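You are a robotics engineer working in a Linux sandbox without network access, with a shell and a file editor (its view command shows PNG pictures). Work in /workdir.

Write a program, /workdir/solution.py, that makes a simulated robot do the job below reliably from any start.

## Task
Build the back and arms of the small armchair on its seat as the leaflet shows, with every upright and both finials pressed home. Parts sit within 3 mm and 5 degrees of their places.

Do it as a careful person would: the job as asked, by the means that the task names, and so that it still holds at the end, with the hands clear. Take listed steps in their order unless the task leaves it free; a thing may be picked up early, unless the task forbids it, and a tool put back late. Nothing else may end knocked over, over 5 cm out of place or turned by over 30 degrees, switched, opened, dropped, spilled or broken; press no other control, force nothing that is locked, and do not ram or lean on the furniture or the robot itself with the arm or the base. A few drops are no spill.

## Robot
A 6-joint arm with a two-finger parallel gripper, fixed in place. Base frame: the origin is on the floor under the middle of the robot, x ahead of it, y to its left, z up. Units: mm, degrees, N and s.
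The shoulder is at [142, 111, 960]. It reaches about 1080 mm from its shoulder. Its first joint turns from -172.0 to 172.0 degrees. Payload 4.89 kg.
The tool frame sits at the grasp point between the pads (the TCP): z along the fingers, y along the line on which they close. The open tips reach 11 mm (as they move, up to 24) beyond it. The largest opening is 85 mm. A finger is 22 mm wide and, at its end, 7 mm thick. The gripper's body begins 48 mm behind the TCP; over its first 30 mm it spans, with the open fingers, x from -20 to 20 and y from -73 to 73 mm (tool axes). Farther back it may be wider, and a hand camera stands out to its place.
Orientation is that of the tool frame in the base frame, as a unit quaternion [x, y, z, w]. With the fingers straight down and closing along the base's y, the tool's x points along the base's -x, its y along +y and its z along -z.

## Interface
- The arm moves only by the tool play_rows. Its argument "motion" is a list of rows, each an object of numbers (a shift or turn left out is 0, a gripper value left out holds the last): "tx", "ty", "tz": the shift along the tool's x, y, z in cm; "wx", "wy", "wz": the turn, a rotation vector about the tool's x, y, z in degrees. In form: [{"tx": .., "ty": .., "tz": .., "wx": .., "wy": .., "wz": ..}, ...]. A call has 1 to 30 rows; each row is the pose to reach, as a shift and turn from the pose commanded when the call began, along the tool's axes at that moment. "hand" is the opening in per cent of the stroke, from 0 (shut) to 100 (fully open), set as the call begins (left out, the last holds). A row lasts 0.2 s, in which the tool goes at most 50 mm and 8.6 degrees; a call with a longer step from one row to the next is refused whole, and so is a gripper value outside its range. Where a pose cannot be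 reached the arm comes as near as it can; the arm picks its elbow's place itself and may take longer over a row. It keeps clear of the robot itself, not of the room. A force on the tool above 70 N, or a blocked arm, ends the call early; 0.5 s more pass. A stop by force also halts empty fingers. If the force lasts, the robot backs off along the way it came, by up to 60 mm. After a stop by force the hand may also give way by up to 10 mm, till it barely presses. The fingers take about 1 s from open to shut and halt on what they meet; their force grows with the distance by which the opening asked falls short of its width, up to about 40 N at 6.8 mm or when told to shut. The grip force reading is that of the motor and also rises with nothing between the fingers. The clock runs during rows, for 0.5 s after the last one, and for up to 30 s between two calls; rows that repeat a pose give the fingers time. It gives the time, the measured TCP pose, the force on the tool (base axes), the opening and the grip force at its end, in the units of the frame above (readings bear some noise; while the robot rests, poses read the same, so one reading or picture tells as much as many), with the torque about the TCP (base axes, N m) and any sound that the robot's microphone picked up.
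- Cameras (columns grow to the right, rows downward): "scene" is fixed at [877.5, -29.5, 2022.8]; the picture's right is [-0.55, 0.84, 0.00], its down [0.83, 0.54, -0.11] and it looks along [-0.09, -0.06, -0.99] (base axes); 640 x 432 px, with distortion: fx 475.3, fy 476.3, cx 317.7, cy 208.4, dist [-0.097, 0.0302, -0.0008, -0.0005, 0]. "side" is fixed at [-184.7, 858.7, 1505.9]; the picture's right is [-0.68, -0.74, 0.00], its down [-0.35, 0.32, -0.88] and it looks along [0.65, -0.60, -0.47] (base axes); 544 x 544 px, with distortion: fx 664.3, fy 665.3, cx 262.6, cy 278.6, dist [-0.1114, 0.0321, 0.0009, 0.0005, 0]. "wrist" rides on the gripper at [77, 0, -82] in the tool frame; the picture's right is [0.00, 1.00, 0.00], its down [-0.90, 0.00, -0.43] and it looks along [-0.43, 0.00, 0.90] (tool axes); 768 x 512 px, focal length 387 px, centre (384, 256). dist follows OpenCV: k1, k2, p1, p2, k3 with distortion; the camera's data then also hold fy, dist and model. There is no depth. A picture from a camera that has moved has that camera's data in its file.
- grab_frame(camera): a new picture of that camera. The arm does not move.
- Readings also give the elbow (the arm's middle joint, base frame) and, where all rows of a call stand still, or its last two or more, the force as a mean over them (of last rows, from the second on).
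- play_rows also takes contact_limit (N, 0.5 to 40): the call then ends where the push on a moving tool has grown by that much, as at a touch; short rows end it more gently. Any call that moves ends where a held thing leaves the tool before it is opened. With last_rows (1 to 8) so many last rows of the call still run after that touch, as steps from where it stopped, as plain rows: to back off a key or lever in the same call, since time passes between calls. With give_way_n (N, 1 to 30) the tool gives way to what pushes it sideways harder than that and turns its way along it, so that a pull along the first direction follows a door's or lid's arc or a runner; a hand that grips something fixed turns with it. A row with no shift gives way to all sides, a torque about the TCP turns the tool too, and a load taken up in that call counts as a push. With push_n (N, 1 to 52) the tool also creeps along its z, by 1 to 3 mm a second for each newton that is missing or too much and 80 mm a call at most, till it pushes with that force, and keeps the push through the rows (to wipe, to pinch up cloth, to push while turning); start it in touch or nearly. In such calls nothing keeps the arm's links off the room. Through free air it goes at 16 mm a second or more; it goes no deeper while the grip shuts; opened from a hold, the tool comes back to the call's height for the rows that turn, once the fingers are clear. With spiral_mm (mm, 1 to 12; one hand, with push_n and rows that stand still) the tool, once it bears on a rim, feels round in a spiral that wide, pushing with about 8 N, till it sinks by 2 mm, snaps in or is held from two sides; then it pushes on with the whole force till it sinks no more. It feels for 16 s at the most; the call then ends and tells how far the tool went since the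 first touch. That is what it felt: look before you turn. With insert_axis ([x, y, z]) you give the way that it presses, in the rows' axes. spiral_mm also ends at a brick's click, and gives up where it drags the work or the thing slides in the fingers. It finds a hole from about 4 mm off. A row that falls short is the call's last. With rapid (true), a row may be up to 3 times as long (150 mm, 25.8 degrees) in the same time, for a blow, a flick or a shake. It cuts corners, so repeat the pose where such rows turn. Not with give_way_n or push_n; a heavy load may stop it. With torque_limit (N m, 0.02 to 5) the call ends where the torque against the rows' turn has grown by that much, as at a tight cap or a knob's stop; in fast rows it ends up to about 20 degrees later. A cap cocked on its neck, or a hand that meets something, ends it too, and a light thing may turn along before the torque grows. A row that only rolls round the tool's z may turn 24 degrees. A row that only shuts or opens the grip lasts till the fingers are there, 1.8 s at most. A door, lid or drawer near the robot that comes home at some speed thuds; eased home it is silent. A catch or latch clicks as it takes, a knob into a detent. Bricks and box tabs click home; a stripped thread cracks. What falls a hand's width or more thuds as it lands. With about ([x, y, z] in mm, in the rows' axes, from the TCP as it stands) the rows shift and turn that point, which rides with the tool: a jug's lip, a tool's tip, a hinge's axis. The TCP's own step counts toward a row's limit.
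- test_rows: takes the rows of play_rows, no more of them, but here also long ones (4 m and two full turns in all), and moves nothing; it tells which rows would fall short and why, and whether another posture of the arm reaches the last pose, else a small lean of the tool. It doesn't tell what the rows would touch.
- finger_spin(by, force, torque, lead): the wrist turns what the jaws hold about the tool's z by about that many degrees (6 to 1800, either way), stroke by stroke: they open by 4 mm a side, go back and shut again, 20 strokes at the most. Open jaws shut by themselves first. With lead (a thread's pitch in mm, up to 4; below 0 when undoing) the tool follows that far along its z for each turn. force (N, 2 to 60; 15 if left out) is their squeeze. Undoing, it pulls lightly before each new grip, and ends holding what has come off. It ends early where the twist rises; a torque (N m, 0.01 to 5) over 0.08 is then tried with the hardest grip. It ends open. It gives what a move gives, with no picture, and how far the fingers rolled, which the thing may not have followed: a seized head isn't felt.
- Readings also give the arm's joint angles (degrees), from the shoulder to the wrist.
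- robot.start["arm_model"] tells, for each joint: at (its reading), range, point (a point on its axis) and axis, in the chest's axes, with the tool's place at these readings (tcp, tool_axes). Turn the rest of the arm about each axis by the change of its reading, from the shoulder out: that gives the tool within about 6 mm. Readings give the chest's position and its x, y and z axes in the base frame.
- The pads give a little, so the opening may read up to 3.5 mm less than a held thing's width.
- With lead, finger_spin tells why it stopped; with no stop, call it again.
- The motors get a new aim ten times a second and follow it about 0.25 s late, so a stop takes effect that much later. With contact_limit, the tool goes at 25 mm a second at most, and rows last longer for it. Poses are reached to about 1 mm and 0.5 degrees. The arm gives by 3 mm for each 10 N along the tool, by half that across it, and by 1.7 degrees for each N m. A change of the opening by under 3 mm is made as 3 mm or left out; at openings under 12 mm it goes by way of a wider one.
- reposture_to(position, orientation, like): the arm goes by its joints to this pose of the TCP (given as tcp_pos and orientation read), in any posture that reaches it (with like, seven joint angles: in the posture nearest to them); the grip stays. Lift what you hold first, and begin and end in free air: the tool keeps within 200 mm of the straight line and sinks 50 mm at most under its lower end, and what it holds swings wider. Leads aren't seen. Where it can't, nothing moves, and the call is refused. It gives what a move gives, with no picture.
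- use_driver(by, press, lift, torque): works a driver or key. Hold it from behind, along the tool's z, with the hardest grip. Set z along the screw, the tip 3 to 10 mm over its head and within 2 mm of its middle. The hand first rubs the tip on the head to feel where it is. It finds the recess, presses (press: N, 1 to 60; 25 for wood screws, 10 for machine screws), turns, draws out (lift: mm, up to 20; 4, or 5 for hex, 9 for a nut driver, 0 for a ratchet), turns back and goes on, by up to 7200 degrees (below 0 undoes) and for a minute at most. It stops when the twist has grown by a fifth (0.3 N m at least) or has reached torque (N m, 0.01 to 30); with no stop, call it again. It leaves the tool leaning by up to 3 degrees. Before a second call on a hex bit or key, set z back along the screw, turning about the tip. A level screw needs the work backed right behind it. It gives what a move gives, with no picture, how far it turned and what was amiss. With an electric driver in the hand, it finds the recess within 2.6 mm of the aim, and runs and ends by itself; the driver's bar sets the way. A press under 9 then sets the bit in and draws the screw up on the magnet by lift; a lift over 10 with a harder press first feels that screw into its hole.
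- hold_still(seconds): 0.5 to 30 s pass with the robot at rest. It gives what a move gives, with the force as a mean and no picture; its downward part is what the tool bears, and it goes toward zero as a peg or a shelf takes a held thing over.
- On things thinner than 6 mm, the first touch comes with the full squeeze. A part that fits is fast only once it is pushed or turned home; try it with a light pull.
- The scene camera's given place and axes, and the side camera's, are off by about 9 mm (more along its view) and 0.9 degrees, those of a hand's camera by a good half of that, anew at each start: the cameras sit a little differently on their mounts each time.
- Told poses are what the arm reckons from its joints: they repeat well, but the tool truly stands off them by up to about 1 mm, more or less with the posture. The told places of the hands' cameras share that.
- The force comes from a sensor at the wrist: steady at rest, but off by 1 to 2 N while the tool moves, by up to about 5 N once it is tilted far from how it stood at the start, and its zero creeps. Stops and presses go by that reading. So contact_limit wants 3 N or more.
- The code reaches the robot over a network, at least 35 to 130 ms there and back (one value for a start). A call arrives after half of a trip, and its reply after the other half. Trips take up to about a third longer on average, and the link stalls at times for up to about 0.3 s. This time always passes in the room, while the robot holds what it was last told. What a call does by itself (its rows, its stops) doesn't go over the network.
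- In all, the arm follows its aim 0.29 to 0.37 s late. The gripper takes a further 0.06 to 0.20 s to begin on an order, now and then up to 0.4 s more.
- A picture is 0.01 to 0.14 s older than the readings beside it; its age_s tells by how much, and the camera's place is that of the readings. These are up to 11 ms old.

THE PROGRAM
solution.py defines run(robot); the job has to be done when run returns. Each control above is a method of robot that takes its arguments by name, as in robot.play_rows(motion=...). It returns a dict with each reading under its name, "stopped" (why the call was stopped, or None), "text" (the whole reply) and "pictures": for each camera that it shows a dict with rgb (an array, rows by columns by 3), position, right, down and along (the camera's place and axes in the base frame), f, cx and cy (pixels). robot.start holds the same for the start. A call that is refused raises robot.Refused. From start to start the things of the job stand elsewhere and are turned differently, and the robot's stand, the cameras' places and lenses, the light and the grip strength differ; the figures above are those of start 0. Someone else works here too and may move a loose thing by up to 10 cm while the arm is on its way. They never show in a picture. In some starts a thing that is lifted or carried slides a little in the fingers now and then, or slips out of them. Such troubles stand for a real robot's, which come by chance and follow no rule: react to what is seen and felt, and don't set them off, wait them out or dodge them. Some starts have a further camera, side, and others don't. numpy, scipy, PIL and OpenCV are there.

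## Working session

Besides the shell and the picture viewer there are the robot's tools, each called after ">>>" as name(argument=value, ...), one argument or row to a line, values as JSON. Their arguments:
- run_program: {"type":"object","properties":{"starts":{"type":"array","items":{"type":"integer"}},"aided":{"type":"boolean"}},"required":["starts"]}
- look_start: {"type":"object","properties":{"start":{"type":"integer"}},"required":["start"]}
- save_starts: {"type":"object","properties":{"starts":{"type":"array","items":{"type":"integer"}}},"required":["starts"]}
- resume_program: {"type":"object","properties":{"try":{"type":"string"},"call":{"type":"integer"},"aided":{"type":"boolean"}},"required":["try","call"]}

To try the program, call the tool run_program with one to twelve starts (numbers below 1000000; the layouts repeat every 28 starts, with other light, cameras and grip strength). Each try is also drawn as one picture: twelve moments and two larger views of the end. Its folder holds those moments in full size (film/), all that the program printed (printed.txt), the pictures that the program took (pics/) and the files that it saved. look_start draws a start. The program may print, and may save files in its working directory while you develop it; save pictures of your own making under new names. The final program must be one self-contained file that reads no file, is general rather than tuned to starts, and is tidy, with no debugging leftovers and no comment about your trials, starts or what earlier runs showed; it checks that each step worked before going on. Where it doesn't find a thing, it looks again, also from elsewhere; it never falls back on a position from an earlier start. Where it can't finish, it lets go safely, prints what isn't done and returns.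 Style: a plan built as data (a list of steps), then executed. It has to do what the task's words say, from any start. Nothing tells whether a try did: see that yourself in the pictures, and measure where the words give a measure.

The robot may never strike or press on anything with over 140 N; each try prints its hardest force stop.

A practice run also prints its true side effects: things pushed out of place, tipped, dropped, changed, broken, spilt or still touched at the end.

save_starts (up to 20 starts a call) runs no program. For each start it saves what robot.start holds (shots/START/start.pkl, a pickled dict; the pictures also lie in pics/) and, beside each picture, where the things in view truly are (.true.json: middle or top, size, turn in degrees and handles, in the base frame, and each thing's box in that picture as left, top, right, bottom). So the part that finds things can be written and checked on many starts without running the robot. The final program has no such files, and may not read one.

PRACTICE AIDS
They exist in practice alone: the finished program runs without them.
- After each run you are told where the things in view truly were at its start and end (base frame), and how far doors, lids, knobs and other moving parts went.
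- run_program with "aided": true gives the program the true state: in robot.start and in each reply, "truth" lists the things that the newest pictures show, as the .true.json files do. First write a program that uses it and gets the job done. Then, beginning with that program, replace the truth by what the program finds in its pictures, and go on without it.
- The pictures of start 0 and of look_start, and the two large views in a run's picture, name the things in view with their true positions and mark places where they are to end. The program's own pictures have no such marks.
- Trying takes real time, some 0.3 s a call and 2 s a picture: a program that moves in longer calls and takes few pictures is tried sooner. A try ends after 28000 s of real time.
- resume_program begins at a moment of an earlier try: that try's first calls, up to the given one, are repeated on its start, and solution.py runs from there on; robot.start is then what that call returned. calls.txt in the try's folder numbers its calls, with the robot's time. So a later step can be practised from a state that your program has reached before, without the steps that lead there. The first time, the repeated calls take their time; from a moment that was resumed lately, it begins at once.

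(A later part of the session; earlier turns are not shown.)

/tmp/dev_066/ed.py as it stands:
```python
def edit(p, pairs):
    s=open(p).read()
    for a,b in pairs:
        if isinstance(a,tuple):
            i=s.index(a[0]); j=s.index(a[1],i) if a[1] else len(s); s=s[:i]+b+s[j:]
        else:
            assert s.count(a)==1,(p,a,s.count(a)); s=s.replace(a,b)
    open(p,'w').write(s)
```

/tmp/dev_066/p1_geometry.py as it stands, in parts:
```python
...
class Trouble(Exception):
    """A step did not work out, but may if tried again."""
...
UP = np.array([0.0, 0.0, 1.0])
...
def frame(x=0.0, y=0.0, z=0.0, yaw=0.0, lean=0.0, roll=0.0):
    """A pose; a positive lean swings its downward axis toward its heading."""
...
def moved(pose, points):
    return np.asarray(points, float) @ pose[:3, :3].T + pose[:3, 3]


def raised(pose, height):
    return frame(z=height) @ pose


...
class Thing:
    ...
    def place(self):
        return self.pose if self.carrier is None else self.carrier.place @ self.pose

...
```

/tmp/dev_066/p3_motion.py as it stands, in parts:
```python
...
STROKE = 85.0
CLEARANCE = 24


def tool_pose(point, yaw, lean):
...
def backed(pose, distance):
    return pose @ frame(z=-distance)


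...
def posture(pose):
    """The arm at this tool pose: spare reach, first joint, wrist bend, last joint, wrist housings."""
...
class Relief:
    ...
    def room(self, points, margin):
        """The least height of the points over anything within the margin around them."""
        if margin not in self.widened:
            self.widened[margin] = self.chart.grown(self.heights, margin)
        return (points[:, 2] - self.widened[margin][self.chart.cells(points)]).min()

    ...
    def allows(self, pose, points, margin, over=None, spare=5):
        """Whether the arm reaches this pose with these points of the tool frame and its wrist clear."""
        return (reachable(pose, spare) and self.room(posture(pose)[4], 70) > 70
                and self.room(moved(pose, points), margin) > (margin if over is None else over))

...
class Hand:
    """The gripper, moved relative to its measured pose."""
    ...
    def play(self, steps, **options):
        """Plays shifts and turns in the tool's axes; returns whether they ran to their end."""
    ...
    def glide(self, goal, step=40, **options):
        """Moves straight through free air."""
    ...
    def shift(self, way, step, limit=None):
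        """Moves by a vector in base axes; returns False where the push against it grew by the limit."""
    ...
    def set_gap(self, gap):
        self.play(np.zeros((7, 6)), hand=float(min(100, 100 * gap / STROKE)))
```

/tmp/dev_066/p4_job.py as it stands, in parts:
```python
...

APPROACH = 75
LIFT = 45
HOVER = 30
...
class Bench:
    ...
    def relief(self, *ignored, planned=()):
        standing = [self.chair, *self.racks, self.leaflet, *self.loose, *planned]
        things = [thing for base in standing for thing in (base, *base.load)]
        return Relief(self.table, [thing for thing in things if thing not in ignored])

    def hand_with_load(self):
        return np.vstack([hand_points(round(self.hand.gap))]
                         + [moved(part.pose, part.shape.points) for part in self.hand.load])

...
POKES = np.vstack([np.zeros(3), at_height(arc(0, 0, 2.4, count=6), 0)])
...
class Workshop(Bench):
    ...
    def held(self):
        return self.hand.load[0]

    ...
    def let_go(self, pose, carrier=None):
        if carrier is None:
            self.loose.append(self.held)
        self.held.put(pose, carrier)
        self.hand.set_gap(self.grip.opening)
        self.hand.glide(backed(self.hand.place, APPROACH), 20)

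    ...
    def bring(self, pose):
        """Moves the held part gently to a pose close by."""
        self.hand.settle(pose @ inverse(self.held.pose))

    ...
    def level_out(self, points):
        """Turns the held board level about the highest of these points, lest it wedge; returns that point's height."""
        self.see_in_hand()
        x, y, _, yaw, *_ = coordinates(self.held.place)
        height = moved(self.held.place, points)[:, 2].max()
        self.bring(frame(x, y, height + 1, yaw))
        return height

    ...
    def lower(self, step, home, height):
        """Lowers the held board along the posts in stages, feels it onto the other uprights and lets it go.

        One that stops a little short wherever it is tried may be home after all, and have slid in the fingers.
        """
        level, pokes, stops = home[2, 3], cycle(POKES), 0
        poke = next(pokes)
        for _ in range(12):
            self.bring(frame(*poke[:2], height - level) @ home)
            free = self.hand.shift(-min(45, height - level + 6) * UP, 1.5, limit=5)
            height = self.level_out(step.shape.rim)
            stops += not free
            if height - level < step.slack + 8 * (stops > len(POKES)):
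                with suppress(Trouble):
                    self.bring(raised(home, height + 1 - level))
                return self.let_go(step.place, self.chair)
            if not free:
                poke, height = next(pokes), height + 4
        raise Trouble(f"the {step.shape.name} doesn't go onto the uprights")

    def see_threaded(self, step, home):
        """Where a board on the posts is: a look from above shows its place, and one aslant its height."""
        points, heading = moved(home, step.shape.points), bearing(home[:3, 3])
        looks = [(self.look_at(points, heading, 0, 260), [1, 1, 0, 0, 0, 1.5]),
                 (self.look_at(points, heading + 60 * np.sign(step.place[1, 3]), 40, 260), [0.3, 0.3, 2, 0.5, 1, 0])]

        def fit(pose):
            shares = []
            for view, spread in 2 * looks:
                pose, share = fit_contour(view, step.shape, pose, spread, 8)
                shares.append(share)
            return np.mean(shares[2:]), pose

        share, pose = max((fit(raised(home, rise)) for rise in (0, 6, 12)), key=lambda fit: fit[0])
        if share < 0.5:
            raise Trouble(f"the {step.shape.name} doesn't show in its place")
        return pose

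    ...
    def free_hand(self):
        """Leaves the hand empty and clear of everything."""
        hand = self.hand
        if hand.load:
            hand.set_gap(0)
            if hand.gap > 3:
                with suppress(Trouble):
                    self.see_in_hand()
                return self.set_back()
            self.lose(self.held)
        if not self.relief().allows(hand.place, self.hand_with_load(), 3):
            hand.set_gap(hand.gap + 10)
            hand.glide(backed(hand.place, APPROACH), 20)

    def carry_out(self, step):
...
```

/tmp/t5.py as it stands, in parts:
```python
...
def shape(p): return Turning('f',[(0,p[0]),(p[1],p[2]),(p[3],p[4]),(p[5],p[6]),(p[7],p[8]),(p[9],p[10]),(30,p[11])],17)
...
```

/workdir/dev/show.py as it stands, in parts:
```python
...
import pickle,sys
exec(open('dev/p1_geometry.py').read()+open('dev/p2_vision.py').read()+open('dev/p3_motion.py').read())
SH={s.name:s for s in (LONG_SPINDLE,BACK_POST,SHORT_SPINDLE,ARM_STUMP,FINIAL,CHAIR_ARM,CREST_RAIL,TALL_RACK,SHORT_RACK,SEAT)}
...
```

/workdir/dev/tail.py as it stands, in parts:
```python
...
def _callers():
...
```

```bash
cd /workdir; sed -n 305,480p dev/p4_job.py
```

```text
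                pose, share = fit_contour(view, shape, rough @ rest, [6, 6, 0, 0, 0, 3], 8, not propped, inverse(rest))
                yield pose, share, propped
                base = pose @ inverse(rest)
                rest = inverse(base) @ ground.bedded(shape, base @ level, margin)
                if thing in self.racks or moved(rest - level, shape.balance)[2] < 3:
                    break

    def close_looks(self, thing):
        for turn, lean in ((0, 25), (-35, 15), (35, 15)):
            yaw = bearing(moved(thing.pose, thing.shape.centre)) + turn
            yield self.look_at(moved(thing.pose, np.vstack(thing.shape.pieces)), yaw, lean, 330)

    def locate(self, thing):
        """Finds a rack or a board exactly, near where it is thought to be; returns the picture."""
        for view in self.close_looks(thing):
            pose, share, propped = max(self.candidates(thing, view), key=lambda fit: fit[1] + sum(
                fit_contour(view, part.shape, fit[0] @ part.pose, [1, 1, 0, 0, 0, 0], 3)[1] for part in thing.load))
            if share > 0.55:
                thing.pose, thing.propped = pose, propped
                if view.shows(view.project(moved(pose, np.vstack(thing.shape.pieces)))).all():
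                    return view
        raise Trouble(f"the {thing.shape.name} isn't where it was seen")

    def pinpoint(self, part):
        """Finds a loose turning exactly, if it is near its pose; it takes several pictures to tell how high it lies."""
        def agreement(pose, _, propped):
            return np.mean([fit_contour(view, part.shape, pose, [0.6, 0.6, 0.6, 0, 0, 0], 4, not propped)[1]
                            for view in views])

        with suppress(Trouble):
            views = list(self.close_looks(part))
            best = max((fit for view in views for fit in self.candidates(part, view)), key=lambda fit: agreement(*fit))
            if agreement(*best) > 0.6:
                part.pose, _, part.propped = best
                return True
        return False

    def seek(self, part):
        """Finds a loose turning. From afar it is easily mistaken, so likely places are checked from close by."""
        if self.pinpoint(part):
            return
        for survey in self.surveys([part]):
            for _ in range(3):
                part.pose, share = survey.find(part)
                if share > 0.2 and self.pinpoint(part):
                    return
                survey.discount(part)
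        raise DeadEnd(f"the {part.shape.name} isn't to be seen")


# ---------------------------------------------------------------- handling parts

POKES = np.vstack([np.zeros(3), at_height(arc(0, 0, 2.4, count=6), 0)])
ROCKING = np.diff(np.vstack([POKES, 1.6 * POKES[::-1]]), axis=0)

# How far a held part may be off in the fingers, as shifts and turns about the pads: while it sits firmly and after
# a slip; then the pitches and the level shifts that a slip may leave it at.
UPRIGHT_PLAY = ((0.5, 0.5, 0, 0.3, 1.5, 0.3), (8, 0.5, 8, 0.3, 8, 0.3), range(-36, 37, 12), [0])
PLAY = {
    FINIAL: ((0.5, 0.5, 0, 0.3, 0.3, 0.3), (1, 0.5, 2, 0.3, 0.3, 0.3), [0], [0]),
    CHAIR_ARM: ((2, 0.5, 0, 0.3, 1.5, 0.3), (3, 0.5, 2, 0.3, 4, 0.3), range(-36, 37, 6), range(-10, 11, 5)),
    CREST_RAIL: ((0.5, 0.5, 0, 0.3, 1.5, 0.7), (0.5, 0.5, 2, 0.3, 4, 0.7), range(-36, 37, 6), [0]),
}


def righted(board):
    """The pose at which to let go of a fallen board, so that it stands upright or at least comes nearer to that."""
    shape, rest = board.shape, board.rest
    if shape is CHAIR_ARM:
        tipped = frame(roll=50 * np.sign(rest[2, 1])) @ frame(*-shape.centre)
    elif rest[2, 2] < -0.7:
        tipped = frame(lean=60) @ rest
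    else:
        return shape.flat
    return raised(grounded(tipped, shape.points), 8)


class Workshop(Bench):
    """The bench, with ways to handle parts and to join them."""

    def __init__(self, robot):
        super().__init__(robot)
        self.grip = None

    @property
    def held(self):
        return self.hand.load[0]

    @property
    def pads(self):
        """The grip's hinge in the held part's frame, as the part now sits."""
        pads = self.grip.hinge.copy()
        pads[:3, 3] = moved(inverse(self.grip.pose @ self.held.pose), pads[:3, 3])
        return pads

    @property
    def slide(self):
        """How far the held part has slid down in the fingers."""
        return self.pads[2, 3] - self.grip.hinge[2, 3]

    def confirm(self, part, pose, least):
        """Checks by a picture that a part is still at a pose; returns that pose refined, and the share that fits."""
        hidden = self.table + TALL_RACK.height - pose[2, 3] if part.carrier else -np.inf
        seen, share = fit_contour(self.look(), part.shape, pose, [2, 2, 0, 0, 0, 0], 8,
                                  not (part.carrier or part.propped), inverse(part.rest), hidden)
        if share < least or norm(difference(pose, seen)[:3]) > 5:
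            raise Trouble(f"the {part.shape.name} isn't where it was")
        return pose if part.carrier else seen, share

    def come_to(self, part, grip, pose):
        """Brings the open fingers to a part, with a look at it on the way; returns the tool's goal.

        The rail is looked at from nearer its end. A board is looked at once more between the fingers, as a shift
        along it can't be felt; where that picture leaves doubt, the first look is repeated.
        """
        approach = backed(pose @ grip.entry, APPROACH)
        peek, behind = advanced(approach, -70), moved(inverse(approach) @ pose, part.shape.points)[:, 0].max()
        wanted = part.shape is CREST_RAIL and behind > 90 and self.relief().allows(peek, self.hand_with_load(), 12)
        stops, share = [peek, approach] if wanted else [approach], 0.41
        self.travel(stops[0])
        for doubted in (False, True):
            pose, share = self.confirm(part, pose, 0.85 * share)
            for stop in stops[1:]:
                self.hand.glide(stop)
            self.hand.settle(pose @ grip.entry)
            if doubted or isinstance(part.shape, Turning):
                break
            try:
                self.confirm(part, pose, 0.85 * share)
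                break
            except Trouble:
                for stop in stops[::-1]:
                    self.hand.glide(stop, 20)
        return pose @ grip.entry

    def grasp(self, part, grip, pose):
        """Shuts the fingers on a part."""
        hand, name = self.hand, part.shape.name
        hand.set_gap(grip.opening)
        tool = self.come_to(part, grip, pose)
        hand.tare()
        hand.set_gap(0)
        if abs(hand.gap - grip.width) > 5:
            hand.set_gap(grip.opening)
            raise Trouble(f"the fingers missed the {name}")
        slack = difference(hand.place, tool)
        if part in self.loose:
            self.loose.remove(part)
        part.put(frame(slack[0], 0, slack[2]) @ inverse(grip.pose), hand)
        self.grip = grip
        hand.relax()

    def take(self, part, grip, pose):
        self.grasp(part, grip, pose)
        if not self.hand.lift(LIFT):
            raise Trouble(f"the {part.shape.name} doesn't come free")

    def let_go(self, pose, carrier=None):
        if carrier is None:
            self.loose.append(self.held)
        self.held.put(pose, carrier)
        self.hand.set_gap(self.grip.opening)
        self.hand.glide(backed(self.hand.place, APPROACH), 20)

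    def lose(self, part):
        part.put(NOWHERE @ part.shape.flat)
        self.loose.append(part)

    def bring(self, pose):
        """Moves the held part gently to a pose close by."""
        self.hand.settle(pose @ inverse(self.held.pose))

    def on_table(self, points):
        """Whether all points lie over the table, well within its edges."""
        chart, top = self.table_top
        return all(top[chart.cells(points + offset)].all() for offset in at_height(arc(0, 0, 32, count=4), 0))
```

```bash
cd /workdir; sed -n 480,652p dev/p4_job.py
```

```text
        return all(top[chart.cells(points + offset)].all() for offset in at_height(arc(0, 0, 32, count=4), 0))

    def free_spots(self, part, rest):
        """Poses on the bare table that a part could be put down at, the nearest first."""
        relief = self.relief(part)
        here = moved(part.place, part.shape.centre)[:2]
        spots = sorted(product(range(520, 1000, 40), range(-640, 640, 40)),
                       key=lambda spot: norm(spot - here) + 2 * max(norm(spot - BASE_AXIS[:2]), 750))
        for (x, y), turn in product(spots, (0, 30, -30, 60, -60, 90, -90, 120, -120)):
            pose = frame(x, y, self.table, bearing((x, y)) + turn) @ rest
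            rim = moved(pose, part.shape.points)
            if self.on_table(rim) and relief.room(rim, 36) > -1:
                yield pose

    def put_down(self, spot):
        """Lowers the held part onto the table; one that hangs askew in the fingers turns level as it lands."""
        tool, shape = spot @ raised(self.grip.pose, self.slide), self.held.shape
        height = LIFT + self.table - moved(tool @ self.held.pose, shape.points)[:, 2].min()
        self.travel(raised(tool, height))
        if self.hand.shift(-(height + 20) * UP, 1.5, limit=6) or self.hand.gap < 3:
            raise Trouble(f"the {shape.name} doesn't come to rest")
        self.let_go(spot)

    def relocate(self, part, options, spots):
        """Puts a part down at the first spot that one of these grips can take it to; returns whether it could."""
        relief = self.relief(part)
        options = usable(relief, options, part.pose)
        for spot in spots if options else ():
            if choice := choose_grip(relief, options, part.pose, spot, LIFT):
                grip = choice[0]
                points = np.vstack([hand_points(grip.opening), moved(inverse(grip.pose), part.shape.points)])
                if route(raised(part.pose, LIFT) @ grip.entry, raised(spot, LIFT) @ grip.pose, relief, points):
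                    self.take(part, grip, part.pose)
                    self.put_down(spot)
                    return True
        return False

    def move_aside(self, part, proper, later):
        """Puts a part where one of the proper grips will work among the later relief; returns whether it could."""
        def serves(spot):
            farther = frame(*20 * unit((spot[:3, 3] - BASE_AXIS) * [1, 1, 0])) @ spot
            return usable(later, usable(later, proper, farther), spot)

        spots = filter(serves, self.free_spots(part, part.rest))
        return self.relocate(part, grips(part.shape, True, part.lying), spots)

    def drag(self, part):
        """Draws a part that is out of reach or hemmed in to a better place, with the finger tips on its top."""
        hand, relief, middle = self.hand, self.relief(part), moved(part.pose, part.shape.centre)
        for way, (tool, gap) in product(strokes(part, relief), touches(part)):
            poses = [raised(tool, HOVER), *(frame(*share * way) @ tool for share in (0, 0.5, 1))]
            if self.on_table(np.array([middle + 1.5 * way])) and relief.leeway(poses, hand_points(gap)):
                hand.set_gap(gap)
                self.travel(raised(tool, HOVER))
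                if hand.shift(-(HOVER + 6) * UP, 1.5, limit=4):
                    raise Trouble(f"the fingers missed the {part.shape.name}")
                hand.shift(-3 * UP, 1)
                hand.shift(way, 3)
                hand.set_gap(hand.gap + 4)
                hand.shift(HOVER * UP, 8)
                part.pose = frame(*way) @ part.pose
                return
        raise Trouble(f"the {part.shape.name} is out of reach")

    def find(self, thing):
        """Locates a thing. A board on its side is stood up; a rail that is upside down is first tipped on its side."""
        shape = thing.shape
        if isinstance(shape, Turning):
            return self.seek(thing)
        for _ in range(6):
            view = self.locate(thing)
            on_side = abs(thing.pose[2, 2]) < 0.7
            if on_side:
                ahead, across = bearing(thing.pose[:3, 3]), np.degrees(np.arctan2(*thing.pose[1::-1, 2]))
                yaw = ahead + wrapped(2 * (across - ahead)) / 2
                view = self.look_at(moved(thing.pose, shape.points), yaw, 35, 260)
            if on_side or shape is CREST_RAIL:
                thing.pose = turned_as_seen(view, shape, thing.pose)
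            if not thing.lying:
                return
            options = grips(shape, not on_side, True)
            if not (self.relocate(thing, options, self.free_spots(thing, righted(thing)))
                    or self.move_aside(thing, options, self.relief(thing))):
                self.drag(thing)
        raise Trouble(f"the {shape.name} can't be stood up")

    def fetch(self, step):
        """Takes a part of the step's kind; returns its pose at home, spun to suit the hand."""
        home, lift, spins = self.chair.place @ step.place, step.lift, isinstance(step.shape, Turning)
        stock = [part for parts in (self.loose, *(rack.load for rack in self.racks)) for part in parts
                 if part.shape is step.shape]
        part = min(stock, key=lambda part: (
            part.carrier is not None, norm(moved(part.place, part.shape.centre)[:2] - BASE_AXIS[:2])))
        for _ in range(6):
            self.find(part.carrier or part)
            relief, options = self.relief(part), grips(part.shape, False, part.lying)
            if choice := choose_grip(relief, options, part.place, home, lift, spins):
                grip, source, home = choice
                self.take(part, grip, source)
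                return home
            proper = usable(relief, options, home, lift, spins)
            if part.carrier or not proper:
                break
            if not self.move_aside(part, proper, relief):
                self.drag(part)
        raise Trouble(f"there is no room to take the {step.shape.name}")

    def viewpoint(self, step, home):
        """The tool pose for a look at the held part before it goes in: above its joint, or for a board short of it."""
        offset = frame(-45, 0, 10) if isinstance(step.shape, Board) else frame()
        return raised(home @ offset, step.lift) @ inverse(self.held.pose)

    def see_in_hand(self, felt=False):
        """Measures how the part sits in the fingers; returns the picture.

        A slide and a shift along the hand's heading look alike, so the shift is left free once the height is felt.
        """
        part, shape, pads = self.held, self.held.shape, self.pads
        view = self.look(None if shape is FINIAL else FINGER_ROW)
        firm, slipped, pitches, shifts = PLAY.get(shape, UPRIGHT_PLAY)

        def fit(slide, pitch, shift):
            hinge = frame(shift, 0, slide) @ pads
            guess = part.place @ pads @ frame(lean=pitch) @ inverse(hinge)
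            pose, share = fit_contour(view, shape, guess, slipped, 10, about=hinge)
            return share - (abs(pitch) + abs(shift)) / 300, pose, hinge

        spread = np.multiply(firm, (6, 1, 1, 1, 2, 1) if felt else 1)
        pose, share = fit_contour(view, shape, part.place, spread, 10, about=pads)
        if share < 0.85:
            slides = np.arange(self.grip.hinge[2, 3], shape.height + 14, 7) - pads[2, 3]
            fits = [fit(*guess) for guess in product(slides, pitches, shifts)]
            score, rough, hinge = max(fits, key=lambda fit: fit[0])
            if score > max(share, 0.45) + 0.1:
                pose, share = fit_contour(view, shape, rough, slipped, 5, about=hinge)
        if share > 0.45:
            part.pose = inverse(self.hand.place) @ pose
            if isinstance(shape, Board) or view.shows(view.project(moved(pose, HOLE_DEPTH * UP))):
                return view
        raise Trouble(f"the {shape.name} doesn't sit right in the fingers")

    @staticmethod
    def see_hole(view, shape, home):
        """How far the hole that an upright goes into shows from its place."""
        place = moved(home, (HOLE_DEPTH - CHAMFER) * UP)
        pixel = hole_centre(view, view.brightness(), place, shape.radius(5), 4)
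        return np.zeros(3) if pixel is None else view.on_level(pixel, place[2]) - place

    def find_post(self, place):
        """Where the top of a post is: it has some play in its hole."""
        best = (0, place)
        for turn, lean in ((0, 30), (35, 20), (-35, 40)):
            view = self.look_at(place[None], bearing(self.chair.place[:3, 3]) + turn, lean, 170)
            best = max(best, post_top(view, place, 2.2 * POKES), key=lambda fit: fit[0])
            if best[0] > 0.9:
                break
        if best[0] < 0.7:
            raise Trouble("a back post doesn't show in its place")
        return best[1]

    def note_touch(self, level):
        """Corrects the held part's height in the fingers, now that it is known to bear at this level."""
        part = self.held
        part.pose = inverse(self.hand.place) @ raised(part.place, level - part.place[2, 3])

    def hop(self, goal):
        """Moves the held turning a short way; returns whether it then sits in the fingers as before."""
        hand, part, gap = self.hand, self.held, self.hand.gap
        try:
            hand.glide(goal, **({"contact_limit": 8} if goal[2, 3] < hand.place[2, 3] - 3 else {}))
        except Trouble:
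            return False
        return abs(hand.gap - gap) < 1 and (part.shape is FINIAL or fit_contour(
```

```bash
cd /workdir; cat dev/resume.sh; cat dev/tail.py; ls dev; cat dev/build.sh; grep -n "PLAY" dev/p*.py | head -20
```

```text
#!/bin/bash
# resume.sh RUN STEP [UNTIL] [extras]
cd /workdir
python - $1 $2 ${3:-99} <<'Q'
import sys,glob,pickle
f=glob.glob(f'runs/{sys.argv[1]}/states.pkl')[0]; k=int(sys.argv[2]); d=pickle.load(open(f,'rb'))[k]
open('dev/res.py','w').write(f'\n_FROM, _UNTIL, _STATE = {k}, {sys.argv[3]}, {d!r}\n'); print(f, 'call', d['call'])
Q
shift; shift; shift
dev/build.sh tail res "$@"


# ================================================================ development only
import warnings as _wn; _wn.simplefilter("ignore")
import pickle as _pk, time as _tm, traceback as _tb, inspect as _ins
np.set_printoptions(suppress=True, linewidth=220, precision=1)
_LOG, _S = [], {"truth": None, "n": 0, "calls": 0, "pics": 0, "time": 0}


def _say(*a):
    print(f"[{_S['calls']}]", *a)


def _callers():
    import sys
    f, out = sys._getframe(2), []
    while f and len(out) < 9:
        if not f.f_code.co_name.startswith("<"):
            out.append(f.f_code.co_name)
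        f = f.f_back
    return out


class _Spy:
    def __init__(self, robot):
        self.r, self.start = robot, robot.start
        self.Refused = robot.Refused

    def __getattr__(self, name):
        def call(**k):
            out = getattr(self.r, name)(**k)
            _S["calls"] += 1
            _S["time"] = out.get("time", _S["time"])
            if out.get("truth") is not None:
                _S["truth"] = out["truth"]
            if name == "play_rows":
                opts = {a: round(b, 1) if isinstance(b, float) else b for a, b in k.items() if a not in ("motion", "insert_axis")}
                who = _callers()
                held = _S["shop"].hand.load if "shop" in _S else []
                slid, _S["gap"] = held and abs(out["finger_gap"] - _S.get("gap", 0)) > 0.45, out["finger_gap"]
                if slid or set(who) & {"shift", "set_gap"} or out["stopped"] or out.get("heard") or "reach" in out["text"]:
                    _say("  ", "<".join(who[1:4]), opts or "", np.array(out["tcp_pos"]), "F", np.array(out.get("mean force", out["contact_force"])), "M%.2f" % norm(out["moment"][:2]), "gap", out["finger_gap"], out["finger_force"],
                         (out["stopped"] or "").replace("the force on the tool changed by as much as was asked; the commanded pose now lies on the row's line, as far along as the tool got", "touch"), out.get("heard", ""), out["text"][:250] if "reach" in out["text"] or "spiral" in who else "")
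            return out
        return call


def _things():
    t = _S["truth"]
    return t["things"] if isinstance(t, dict) else t or []


def _true(name, near):
    t = [x for x in _things() if name in x["name"]]
    if not t:
        return ""
    x = min(t, key=lambda x: norm(np.array(x["centre"]) - near))
    return f"true-fit {np.array(x['centre']) - near} yaw {x.get('yaw')} tilt {x.get('tilt')}"


_fit = fit_contour
_pending = []


def _mid(shape):
    return np.r_[(shape.points.max(0) + shape.points.min(0))[:2] / 2, shape.height / 2]


def _record(who, view, shape, pose, out, share):
    _say(f"fit#{len(_LOG)}", who, shape.name, "moved", difference(pose, out), f"share {share:.2f} yaw {coordinates(out)[3]:.1f}", _true(shape.name, moved(out, _mid(shape))))
    _LOG.append(dict(who=who, shape=shape.name, pose=pose, out=out, share=share, told=view.told, cam=view.pose, f=view.focus, c=view.centre, size=view.size, truth=_S["truth"],
                     tool=_S["shop"].hand.place, jpg=cv2.imencode(".jpg", view.rgb.astype(np.uint8)[..., ::-1], [1, 95])[1]))


def fit_contour(view, shape, pose, *a, **k):
    out, share = _fit(view, shape, pose, *a, **k)
    who = _callers()[0]
    if who in ("locate", "candidates", "agreement", "see_in_hand", "fit", "post_top", "see_threaded"):
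        _pending.append((view, shape, out, share))
    elif who != "hop" or share <= 0.6:
        _record(who, view, shape, pose, out, share)
    return out, share


def _wrap(cls, name, thing_of):
    inner = getattr(cls, name)

    def outer(self, *a, **k):
        thing = thing_of(self, *a)
        before = thing.place
        _pending.clear()
        try:
            return inner(self, *a, **k)
        finally:
            own = [p for p in _pending if p[1] is thing.shape]
            if own:
                own = [p for p in own if p[0] is own[-1][0]]
                view, shape, out, share = min(own, key=lambda p: (round(norm(p[2] - thing.place), 1) > 0, -p[3]))
                _record(name + " " + " ".join(f"{p[3]:.2f}" for p in own[:2]), view, shape, before, out, share)
    setattr(cls, name, outer)


_wrap(Bench, "locate", lambda s, t, *a: t)
_pin = Bench.pinpoint


def _pin2(self, part):
    _pending.clear()
    out = _pin(self, part)
    _say("pinpoint", out, part.propped, [round(float(p[3]), 2) for p in _pending[-3:]], moved(part.pose, part.shape.centre), _true(part.shape.name, moved(part.pose, _mid(part.shape))))
    return out


Bench.pinpoint = _pin2
_wrap(Workshop, "see_in_hand", lambda s, *a: s.held)
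_joint = Workshop.see_hole


def _joint2(self, *a):
    out = _joint(*a)
    _say("joint", out[:2])
    return out


Workshop.see_hole = _joint2
_feel = Workshop.feel_down


def _feel2(self, *a):
    out = _feel(self, *a)
    _say(f"left {out:.1f}")
    return out


Workshop.feel_down = _feel2
_ptop = post_top


def post_top(view, place, guesses):
    _pending.clear()
    out = _ptop(view, place, guesses)
    _, shape, pose, share = max(_pending, key=lambda p: p[3])
    _record("post_top", view, shape, frame(*place - BACK_POST.height * UP), pose, share)
    return out


_thr = Workshop.see_threaded


def _thr2(self, step, home):
    _pending.clear()
    try:
        return _thr(self, step, home)
    finally:
        if _pending:
            ends = [(a[3] + b[3], a, b) for a, b in zip(_pending[2::4], _pending[3::4])]
            _, a, (view, shape, pose, share) = max(ends, key=lambda e: e[0])
            _record("threaded " + " ".join(f"{e[1][3]:.2f},{e[2][3]:.2f}@{e[2][2][2, 3] - home[2, 3]:.1f}" for e in ends) + f" top {moved(pose, shape.rim)[:, 2].max() - home[2, 3]:.1f}", view, shape, home, pose, share)


Workshop.see_threaded = _thr2
_hop = Workshop.hop


def _hop2(self, goal):
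    out = _hop(self, goal)
    if not out:
        _say("HOPFAIL", self.hand.place[:3, 3], self.hand.gap)
    return out


Workshop.hop = _hop2
_lev = Workshop.level_out


def _lev2(self, points):
    out = _lev(self, points)
    _say(f"level {out - self.table - (ARM_LEVEL if self.held.shape is CHAIR_ARM else RAIL_LEVEL):.1f}")
    return out


Workshop.level_out = _lev2
_cal = calibrate


def calibrate(views, seat):
    m, s, e = _cal(views, seat)
    _say("calibrated", difference(np.eye(4), m).round(2).tolist(), coordinates(s).round(2).tolist(), round(e, 2))
    return m, s, e


_find = Survey.find


def _find2(self, thing, *a, **k):
    pose, share = _find(self, thing, *a, **k)
    _say("find", thing.shape.name, coordinates(pose), f"{share:.2f}", _true(thing.shape.name, moved(pose, _mid(thing.shape))))
    return pose, share


Survey.find = _find2
_init = Workshop.__init__


def _init2(self, robot):
    _init(self, robot)
    _S["shop"] = self


Workshop.__init__ = _init2
_tinit = Trouble.__init__


def _tinit2(self, *a):
    _tinit(self, *a)
    _say("TROUBLE", *a, "in", "<".join(_callers()[:4]))


Trouble.__init__ = _tinit2
_run = run
_SHAPES = {s.name: s for s in (LONG_SPINDLE, BACK_POST, SHORT_SPINDLE, ARM_STUMP, FINIAL, CHAIR_ARM, CREST_RAIL, TALL_RACK, SHORT_RACK, SEAT, LEAFLET)}
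_STATES = {}


def _dump(t):
    return (t.shape.name, t.pose.tolist(), [_dump(x) for x in t.load])


def _undump(d, carrier=None):
    t = Thing(_SHAPES[d[0]], np.eye(4))
    t.put(np.array(d[1]), carrier)
    for x in d[2]:
        _undump(x, t)
    return t


def _state(s):
    chart, top = s.table_top
    return dict(call=_S["calls"], mount=s.mount.tolist(), table=float(s.table), err=s.scene_error.tolist(), chair=_dump(s.chair), racks=[_dump(r) for r in s.racks],
                leaflet=_dump(s.leaflet), loose=[_dump(b) for b in s.loose], hull=cv2.convexHull(chart.points[top > 0][:, :2].astype(np.float32))[:, 0].tolist())


def _restore(s, d):
    _S["calls"] = d["call"]
    s.mount, s.table, s.scene_error = np.array(d["mount"]), d["table"], np.array(d["err"])
    s.chair, s.leaflet = _undump(d["chair"]), _undump(d["leaflet"])
    s.racks, s.loose = [_undump(x) for x in d["racks"]], [_undump(x) for x in d["loose"]]
    chart = Chart(TABLE_AREA, 4.0, TABLE_HEIGHT)
    s.table_top = chart, np.zeros(chart.shape, np.float32)
    chart.paint(s.table_top[1], np.array(d["hull"]), 1)


_carry = Workshop.carry_out
_FROM, _UNTIL, _STATE = 0, 99, None


def _carry2(self, step):
    k = PLAN.index(step)
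    if k < _FROM or k > _UNTIL:
        return
    if k == _FROM and _STATE:
        _restore(self, _STATE)
    if k:
        _STATES[k] = _state(self)
    _say(f"=== step {k} {step.name} t={_S['time']:.0f}")
    return _carry(self, step)


Workshop.carry_out = _carry2


def run(robot):
    t = _tm.time()
    try:
        _run(_Spy(robot))
    except Exception:
        print(_tb.format_exc())
    _pk.dump(_LOG, open("log.pkl", "wb"))
    _pk.dump(_STATES, open("states.pkl", "wb"))
    print(("." + " " * 700 + "\n") * 5, end="")
    print("calls", _S["calls"], "real", round(_tm.time() - t), "cpu", round(_tm.process_time()))


_tas = turned_as_seen


def turned_as_seen(view, shape, pose):
    out = _tas(view, shape, pose)
    eye = moved(inverse(pose), view.eye)
    disc = at_height(np.vstack([arc(0, 0, 1.2), arc(0, 0, 3)]), shape.height * (eye[2] > 0))
    h, w = view.sample(view.brightness() + 1, view.project([moved(pose, blind_holes(shape, o)[:, None] + disc) for o in (0, 19)])).min(axis=-1)
    _say("holes", " ".join(f"{q:.2f}" for q in h / w), "eye", eye, "TURNED" if out is not pose else "")
    return out
again.py
ba1.py
base.py
build.sh
coarse.py
ed.py
he0.npy
log.sh
mock.py
mock2.py
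multi.py
outl.py
p1_geometry.py
p2_vision.py
p3_motion.py
p4_job.py
poses.py
prof.py
prof2.py
rect.py
res.py
resume.sh
shapefit.py
show.py
st.sh
state_from.py
steps.py
t_all.py
t_col.py
t_draw.py
t_edge.py
t_edge2.py
t_ends.py
t_expo.py
t_fin.py
t_holes.py
t_holes2.py
t_inhand.py
t_locate.py
t_loose.py
t_railz.py
t_scene.py
t_seat.py
t_seat2.py
t_snap.py
t_snap2.py
t_survey.py
t_under.py
t_wood.py
tail.py
x_again.py
x_drag.py
x_drop.py
x_fell.py
x_fin.py
x_high.py
x_lost.py
x_par.py
x_pile.py
x_post.py
x_reach.py
x_refind.py
x_slide.py
x_slip.py
x_sp.py
x_stop.py
x_toss.py
#!/bin/bash
cd /workdir
python - "$@" <<'P'
import sys
parts=[open(f'dev/{n}.py').read().strip('\n') for n in ('p1_geometry','p2_vision','p3_motion','p4_job')]
text='\n\n\n'.join(parts)+'\n'
for extra in sys.argv[1:]:
    text+=open(f'dev/{extra}.py').read()
open('solution.py','w').write(text)
compile(text,'solution.py','exec')
P
dev/p4_job.py:362:UPRIGHT_PLAY = ((0.5, 0.5, 0, 0.3, 1.5, 0.3), (8, 0.5, 8, 0.3, 8, 0.3), range(-36, 37, 12), [0])
dev/p4_job.py:363:PLAY = {
dev/p4_job.py:599:        firm, slipped, pitches, shifts = PLAY.get(shape, UPRIGHT_PLAY)
dev/p4_job.py:653:            self.look(), part.shape, part.place, UPRIGHT_PLAY[0], 10, about=self.pads)[1] > 0.6)
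```

```bash
cd /workdir; cat dev/poses.py; python dev/poses.py 068_start162 6; grep -n "POST_TOP\|RAIL_LEVEL\|ARM_LEVEL\|FINIAL_LEVEL" dev/p1_geometry.py; cat dev/x_high.py; tail -22 runs/068_start162/calls.txt | cut -c1-200
```

```text
import sys,glob,json
for n in ('p1_geometry','p2_vision','p3_motion'): exec(open(f'dev/{n}.py').read())
np.set_printoptions(suppress=True,linewidth=200,precision=1)
def pic(f):
    d=json.load(open(f)); d=d.get('camera',d) if isinstance(d.get('camera'),dict) else d
    d['rgb']=cv2.imread(f[:-4]+'png')[...,::-1]; return d
def tool_of(d):
    c=np.eye(4); c[:3,:3]=np.array([d['right'],d['down'],d['along']]).T; c[:3,3]=d['position']
    m=np.eye(4); a=unit(np.array([-0.43,0,0.9])); m[:3,:3]=np.array([[0,1,0],np.cross(a,[0,1,0]),a]).T; m[:3,3]=CAMERA
    return c@inverse(m)
if __name__=='__main__':
    fs=sorted(glob.glob(f'runs/{sys.argv[1]}/pics/*.json'),key=lambda f:int(f.split('/')[-1].split('_')[0]))
    for f in fs[-int(sys.argv[2]):]:
        d=json.load(open(f))
        if 'wrist' in f:
            t=tool_of(d); print(f.split('/')[-1][:-11],coordinates(t@FINGERS_DOWN),np.array(posture(t)[:4]).round())
        else: print(f.split('/')[-1])
970 [768.  234.  991.9  68.4  25.1  -0. ] [198.   0.  67. -66.]
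974 [821.4 334.2 841.4 175.1 -29.9  -0.2] [ 188.   18.  101. -160.]
978 [789.  336.3 777.  175.5 -30.   -0.1] [ 218.   19.  101. -160.]
986 [ 878.   -87.7 1078.2   91.7  -30.    -0.1] [  44.   -7.  120. -100.]
995 [ 921.7  -89.8 1040.2   90.3  -27.3   -0.1] [ 13.  -8. 117. -99.]
1003 [ 923.8  -87.6 1002.9   90.8  -29.4    0. ] [ 25.  -7. 119. -99.]
247:POST_TOP = FOOT + BACK_POST.height
248:ARM_LEVEL = FOOT + 121
249:RAIL_LEVEL = FOOT + 216
250:FINIAL_LEVEL = POST_TOP - 12

_thr3, _seen = Workshop.see_threaded, set()


def _thr4(self, step, home):
    pose = _thr3(self, step, home)
    if id(step) in _seen:
        return pose
    _seen.add(id(step))
    return raised(pose, 4.6)


Workshop.see_threaded = _thr4
939 1703.5 s play_rows
940 1703.6 s grab_frame
941 1707.4 s play_rows
942 1708.9 s play_rows
943 1710.5 s play_rows
944 1712.1 s play_rows
945 1714.6 s play_rows
946 1717.3 s play_rows
947 1720.2 s play_rows
948 1721.3 s play_rows
949 1723.7 s play_rows
950 1725.1 s play_rows
951 1727.6 s play_rows
952 1729.0 s play_rows
953 1731.3 s play_rows
954 1732.7 s play_rows
955 1735.1 s play_rows
956 1736.4 s play_rows
957 1738.6 s play_rows
958 1740.0 s play_rows
959 1746.8 s play_rows
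960 1750.9 s play_rows
```

```bash
cd /workdir; python - <<'E'
import sys
sys.path.insert(0,'dev')
from ed import edit
edit('dev/p3_motion.py',[('''        self.play(np.zeros((7, 6)), hand=float(min(100, 100 * gap / STROKE)))''',
'''        self.play(np.zeros((7, 6)), hand=float(min(100, 100 * gap / STROKE)))

    def back_off(self, gap):
        """Opens the fingers and draws them back, no farther than the arm reaches."""
        self.set_gap(gap)
        stops = (backed(self.place, way) for way in range(APPROACH, 0, -5))
        self.glide(next((stop for stop in stops if posture(stop)[0] > 6), self.place), 20)'''),
('''CLEARANCE = 24
''','''CLEARANCE = 24
APPROACH = 75
''')])
edit('dev/p4_job.py',[('''APPROACH = 75
LIFT = 45''','''LIFT = 45'''),
('''        self.hand.set_gap(self.grip.opening)
        self.hand.glide(backed(self.hand.place, APPROACH), 20)
''','''        self.hand.back_off(self.grip.opening)
'''),
('''        if not self.relief().allows(hand.place, self.hand_with_load(), 3):
            hand.set_gap(hand.gap + 10)
            hand.glide(backed(hand.place, APPROACH), 20)
''','''        if self.relief().room(moved(hand.place, self.hand_with_load()), 3) < 3:
            hand.back_off(hand.gap + 10)
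'''),
(('''        One that stops a little short wherever it is tried''','''    def see_threaded('''),
'''        One that stops a little short is let go too: it may have slid in the fingers, or be held askew by them.
        """
        level, pokes, stops = home[2, 3], cycle(POKES), 0
        poke = next(pokes)
        with suppress(Trouble):
            for _ in range(12):
                self.bring(frame(*poke[:2], height - level) @ home)
                free = self.hand.shift(-min(45, height - level + 6) * UP, 1.5, limit=5)
                height = self.level_out(step.shape.rim)
                stops += not free
                if height - level < step.slack + 8 * (stops > len(POKES)):
                    self.bring(raised(home, height + 1 - level))
                    break
                if not free:
                    poke, height = next(pokes), height + 4
        if self.held.place[2, 3] > level + SHORTFALL and self.hand.gap > 3:
            raise Trouble(f"the {step.shape.name} doesn't go down the posts")
        self.let_go(step.place, self.chair)

'''),
('''for rise in (0, 6, 12)), key''','''for rise in range(0, SHORTFALL + 1, 6)), key'''),
('''ROCKING = np.diff(np.vstack([POKES, 1.6 * POKES[::-1]]), axis=0)
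''','''ROCKING = np.diff(np.vstack([POKES, 1.6 * POKES[::-1]]), axis=0)
SHORTFALL = 30  # a board on the posts may be let go this far above its place
''')])
E
grep -n "BACK_POST =" -A3 dev/p1_geometry.py; grep -n "CREST_RAIL =" -A2 dev/p1_geometry.py; awk 'length>120' dev/p[1-4]*.py; dev/resume.sh 068_start162 15 15
```

```text
207:BACK_POST = Turning("back post", tenon(6.95, 10.4) + [
208-    (23, 10.4), (28, 9.2), (48, 12), (63, 12.8), (106, 8.9), (113, 12.1), (121, 12.1),
209-    (121.1, 8), (182, 8), (212, 6), (269, 6), (271, 5)])
210-SHORT_SPINDLE = Turning("short spindle", tenon(4.95, 6.6) + [
219:CREST_RAIL = Board("crest rail", rail_outline(RAIL_STATIONS), 42, 1,
220-                   [rail_outline(RAIL_STATIONS[i:i + 3]) for i in range(0, 24, 2)],
221-                   [frame(lean=-90), frame(lean=-90) @ frame(yaw=180), frame(lean=180)])
runs/068_start162/states.pkl call 879
```

>>> resume_program(
  try="runs/068_start162",
  call=879,
  aided=true,
)

```text
start 162: the program ran to its end; ended at 1737 s after 76 calls; force stops 0; side effects: none; picture: runs/070_start162/film.png
truly, at the start (base frame, mm): chair arm middle [873.0, -450.0, 749.0], turned -94.0 degrees; chair arm middle [825.0, -574.0, 749.0], turned 111.0 degrees; curved crest rail middle [923.0, 296.0, 761.0], turned -167.0 degrees; back post middle [867.0, 187.0, 883.0], turned -89.0 degrees; back post middle [867.0, 131.0, 883.0], turned -89.0 degrees; long spindle middle [811.0, 186.0, 863.0], turned -89.0 degrees; long spindle middle [811.0, 130.0, 863.0], turned -89.0 degrees; long spindle middle [755.0, 186.0, 863.0], turned -89.0 degrees; long spindle middle [755.0, 130.0, 863.0], turned -89.0 degrees; long spindle middle [699.0, 157.0, 863.0], turned -89.0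 degrees; arm stump middle [918.0, -310.0, 814.0], turned -84.0 degrees; arm stump middle [923.0, -366.0, 814.0], turned -84.0 degrees; short spindle middle [862.0, -316.0, 814.0], turned -84.0 degrees; short spindle middle [867.0, -372.0, 814.0], turned -84.0 degrees; ball finial middle [806.0, -321.0, 791.0], turned -84.0 degrees; ball finial middle [812.0, -377.0, 791.0], turned -84.0 degrees
truly, at the end (base frame, mm): chair arm middle [809.0, 20.0, 876.0], turned -90.0 degrees; chair arm middle [810.0, -220.0, 876.0], turned -90.0 degrees; curved crest rail middle [906.0, -99.0, 983.0], turned -90.0 degrees; back post middle [898.0, 20.0, 882.0], turned -141.0 degrees; back post middle [899.0, -220.0, 882.0], turned -113.0 degrees; long spindle middle [914.0, -24.0, 861.0], turned -105.0 degrees; long spindle middle [914.0, -176.0, 861.0], turned -57.0 degrees; long spindle middle [922.0, -62.0, 861.0], turned -114.0 degrees; long spindle middle [922.0, -138.0, 861.0], turned -45.0 degrees; long spindle middle [925.0, -100.0, 861.0], turned -110.0 degrees; arm stump middle [733.0, -220.0, 812.0], turned -92.0 degrees; arm stump middle [732.0, 20.0, 812.0], turned -104.0 degrees; short spindle middle [816.0, -220.0, 812.0], turned -79.0 degrees; short spindle middle [815.0, 20.0, 812.0], turned -58.0 degrees; ball finial middle [806.0, -321.0, 791.0], turned -84.0 degrees; ball finial middle [812.0, -377.0, 791.0], turned -84.0 degrees
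                                                                                                                                                                                                                                                                                                                                                                               
.                                                                                                                                                                                                                                                                                                                                                                                                                                                                                                                                                                                                                                                                                                                            
.                                                                                                                                                                                                                                                                                                                                                                                                                                                                                                                                                                                                                                                                                                                            
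.                                                                                                                                                                                                                                                                                                                                                                                                                                                                                                                                                                                                                                                                                                                            
calls 955 real 378 cpu 12
```

```bash
cd /workdir; grep -v '^\.' runs/070_start162/printed.txt | cut -c1-210 | tail -32
```

```text
[879] === step 15 put on crest rail t=0
[881] fit#0 post_top back post moved [-2.3  0.4  0.   0.   0.   0. ] share 0.96 yaw 0.0 true-fit [ 1.9 -0.1  0.6] yaw -113.0 tilt 1
[883] fit#1 post_top back post moved [0.1 0.  0.  0.  0.  0. ] share 1.00 yaw 0.0 true-fit [0.8 0.3 0.6] yaw -141.0 tilt 0
[885] fit#2 locate 1.00 0.15 crest rail moved [-5.3 -8.5 -0.1  0.   0.  -1.7] share 1.00 yaw -77.7 true-fit [-0.1  1.2  0.1] yaw -167.0 tilt 0
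[885] holes 0.96 1.06 0.99 0.99 0.88 eye [-177.3  -79.4  296.3] 
[886]    set_gap<grasp<take {'hand': 37.6} [878.2 367.4 990.8] F [-1.9  0.3  1.3] M0.19 gap 31.9 0.1   
[888] fit#3 confirm crest rail moved [-0.2 -0.3  0.   0.   0.   0. ] share 1.00 yaw -77.7 true-fit [0.2 1.  0.1] yaw -167.0 tilt 0
[891] fit#4 confirm crest rail moved [ 0.1 -0.   0.   0.   0.   0. ] share 1.00 yaw -77.7 true-fit [0.2 1.1 0.1] yaw -167.0 tilt 0
[892]    set_gap<grasp<take {'hand': 0.0} [926.1 277.4 775.3] F [-0.3  0.   1.4] M0.03 gap 20.9 37.2   
[893]    shift<lift<take {'contact_limit': 6} [926.3 277.5 820.3] F [-0.2  0.1 -1.4] M0.05 gap 20.9 37.2   
[900]    shift<put_down<relocate {'contact_limit': 6} [801.7 334.4 780.6] F [-0.1  0.3 -1.1] M0.04 gap 20.9 37.1   
[901]    shift<put_down<relocate {'contact_limit': 6} [802.  334.1 775.3] F [-0.5 -0.2  0.2] M0.25 gap 20.9 36.7 stopped in row 8: touch  
[902]    set_gap<back_off<let_go {'hand': 37.6} [802.  334.1 775.3] F [-0.3  0.2  0.6] M0.06 gap 31.5 0.1   
[906] fit#5 locate 1.00 0.06 crest rail moved [ 1.4  1.1  0.   0.   0.  -0. ] share 1.00 yaw 83.4 true-fit [ 0.2 -0.5  0.1] yaw -7.0 tilt 0
[906] holes 0.97 1.02 0.99 1.01 0.92 eye [-191.1   51.8  298.4] 
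[907]    set_gap<grasp<take {'hand': 37.6} [768.3 233.7 992.8] F [-0.7 -1.2 -1.5] M0.22 gap 31.5 0.0   
[910] fit#6 confirm crest rail moved [-0.9 -0.1  0.   0.   0.   0. ] share 1.00 yaw 83.4 true-fit [0.1 0.3 0.1] yaw -7.0 tilt 0
[914] fit#7 confirm crest rail moved [-0.   0.2  0.   0.   0.   0. ] share 0.96 yaw 83.4 true-fit [0.3 0.3 0.1] yaw -7.0 tilt 0
[915]    set_gap<grasp<take {'hand': 0.0} [787.9 335.8 778.1] F [-2.   0.2  0.5] M0.23 gap 21.3 36.6   
[916]    shift<lift<take {'contact_limit': 6} [788.5 335.6 822.5] F [-2.3  0.2 -1.7] M0.26 gap 21.3 37.1   
[922] fit#8 see_in_hand 0.81 0.57 crest rail moved [ 0.5 -0.6  0.1 -0.4 -0.   0.9] share 0.81 yaw 0.9 true-fit [-0.1  1.1 -2.4] yaw -88.0 tilt 1
[924]    shift<slip_over<thread {'contact_limit': 5} [ 921.9  -89.4 1055.7] F [-1.   1.2  0.8] M0.16 gap 21.3 37.0   
[927]    shift<slip_over<thread {'contact_limit': 5} [ 921.9  -89.1 1040.3] F [-0.6  0.9  0.9] M0.13 gap 21.3 36.8   
[928] fit#9 see_in_hand 0.85 crest rail moved [ 0.  -0.1  0.  -0.1 -0.   0.1] share 0.85 yaw -0.7 true-fit [-0.4  1.1 -2.4] yaw -90.0 tilt 2
[931] level 45.3
[935]    shift<lower<thread {'contact_limit': 5} [ 923.1  -87.1 1007.3] F [-0.6  1.6  2.1] M0.18 gap 21.3 36.9   
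[936]    shift<lower<thread {'contact_limit': 5} [ 923.3  -87.2 1003.2] F [-0.9  1.   5.7] M0.24 gap 21.3 37.3   
[937] fit#10 see_in_hand 0.88 crest rail moved [-0.2  0.1 -0.1  0.2 -0.  -0.1] share 0.88 yaw 0.2 true-fit [-0.7  1.1 -2.9] yaw -89.0 tilt 1
[940] level 4.5
[944]    set_gap<back_off<let_go {'hand': 37.6} [ 924.1  -87.7 1005.9] F [-0.9  1.5  1.9] M0.10 gap 32.3 0.0   
[954] fit#11 threaded 0.96,0.95@0.0 0.92,0.93@1.5 0.64,0.87@6.5 0.25,0.36@13.3 0.25,0.20@20.4 0.22,0.17@32.8 top 0.3 crest rail moved [ 0.7  1.1  0.   0.  -0.3  0.4] share 0.95 yaw 0.3 true-fit [-0.3  0.2  0. ]
calls 955 real 378 cpu 12
```

```bash
cd /workdir; cat > dev/x_wedge.py <<'E'

_shift3, _hit = Hand.shift, []


def _shift4(self, way, step, limit=None):
    if _callers()[0] == "lower" and not _hit:
        _hit.append(1)
        _shift3(self, -22 * UP, step, limit)
        raise Trouble("injected")
    return _shift3(self, way, step, limit)


Hand.shift = _shift4
E
dev/resume.sh 068_start162 15 15 x_wedge
```

```text
runs/068_start162/states.pkl call 879
```

>>> resume_program(
  try="runs/068_start162",
  call=879,
  aided=true,
)

```text
start 162: the program ran to its end; ended at 1720 s after 69 calls; force stops 0; side effects: none; picture: runs/071_start162/film.png
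truly, at the start (base frame, mm): chair arm middle [873.0, -450.0, 749.0], turned -94.0 degrees; chair arm middle [825.0, -574.0, 749.0], turned 111.0 degrees; curved crest rail middle [923.0, 296.0, 761.0], turned -167.0 degrees; back post middle [867.0, 187.0, 883.0], turned -89.0 degrees; back post middle [867.0, 131.0, 883.0], turned -89.0 degrees; long spindle middle [811.0, 186.0, 863.0], turned -89.0 degrees; long spindle middle [811.0, 130.0, 863.0], turned -89.0 degrees; long spindle middle [755.0, 186.0, 863.0], turned -89.0 degrees; long spindle middle [755.0, 130.0, 863.0], turned -89.0 degrees; long spindle middle [699.0, 157.0, 863.0], turned -89.0 degrees; arm stump middle [918.0, -310.0, 814.0], turned -84.0 degrees; arm stump middle [923.0, -366.0, 814.0], turned -84.0 degrees; short spindle middle [862.0, -316.0, 814.0], turned -84.0 degrees; short spindle middle [867.0, -372.0, 814.0], turned -84.0 degrees; ball finial middle [806.0, -321.0, 791.0], turned -84.0 degrees; ball finial middle [812.0, -377.0, 791.0], turned -84.0 degrees
truly, at the end (base frame, mm): chair arm middle [809.0, 20.0, 876.0], turned -90.0 degrees; chair arm middle [809.0, -220.0, 876.0], turned -90.0 degrees; curved crest rail middle [906.0, -100.0, 983.0], turned -90.0 degrees; back post middle [898.0, 20.0, 882.0], turned -141.0 degrees; back post middle [899.0, -220.0, 882.0], turned -113.0 degrees; long spindle middle [914.0, -24.0, 861.0], turned -105.0 degrees; long spindle middle [914.0, -176.0, 861.0], turned -57.0 degrees; long spindle middle [922.0, -62.0, 861.0], turned -114.0 degrees; long spindle middle [922.0, -138.0, 861.0], turned -45.0 degrees; long spindle middle [925.0, -100.0, 861.0], turned -110.0 degrees; arm stump middle [733.0, -220.0, 812.0],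 turned -92.0 degrees; arm stump middle [732.0, 20.0, 812.0], turned -104.0 degrees; short spindle middle [815.0, -220.0, 812.0], turned -80.0 degrees; short spindle middle [815.0, 20.0, 812.0], turned -58.0 degrees; ball finial middle [806.0, -321.0, 791.0], turned -84.0 degrees; ball finial middle [812.0, -377.0, 791.0], turned -84.0 degrees
                                                                                                                                                                                                                                                                                                                                                                                
.                                                                                                                                                                                                                                                                                                                                                                                                                                                                                                                                                                                                                                                                                                                            
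.                                                                                                                                                                                                                                                                                                                                                                                                                                                                                                                                                                                                                                                                                                                            
.                                                                                                                                                                                                                                                                                                                                                                                                                                                                                                                                                                                                                                                                                                                            
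calls 948 real 293 cpu 8
```

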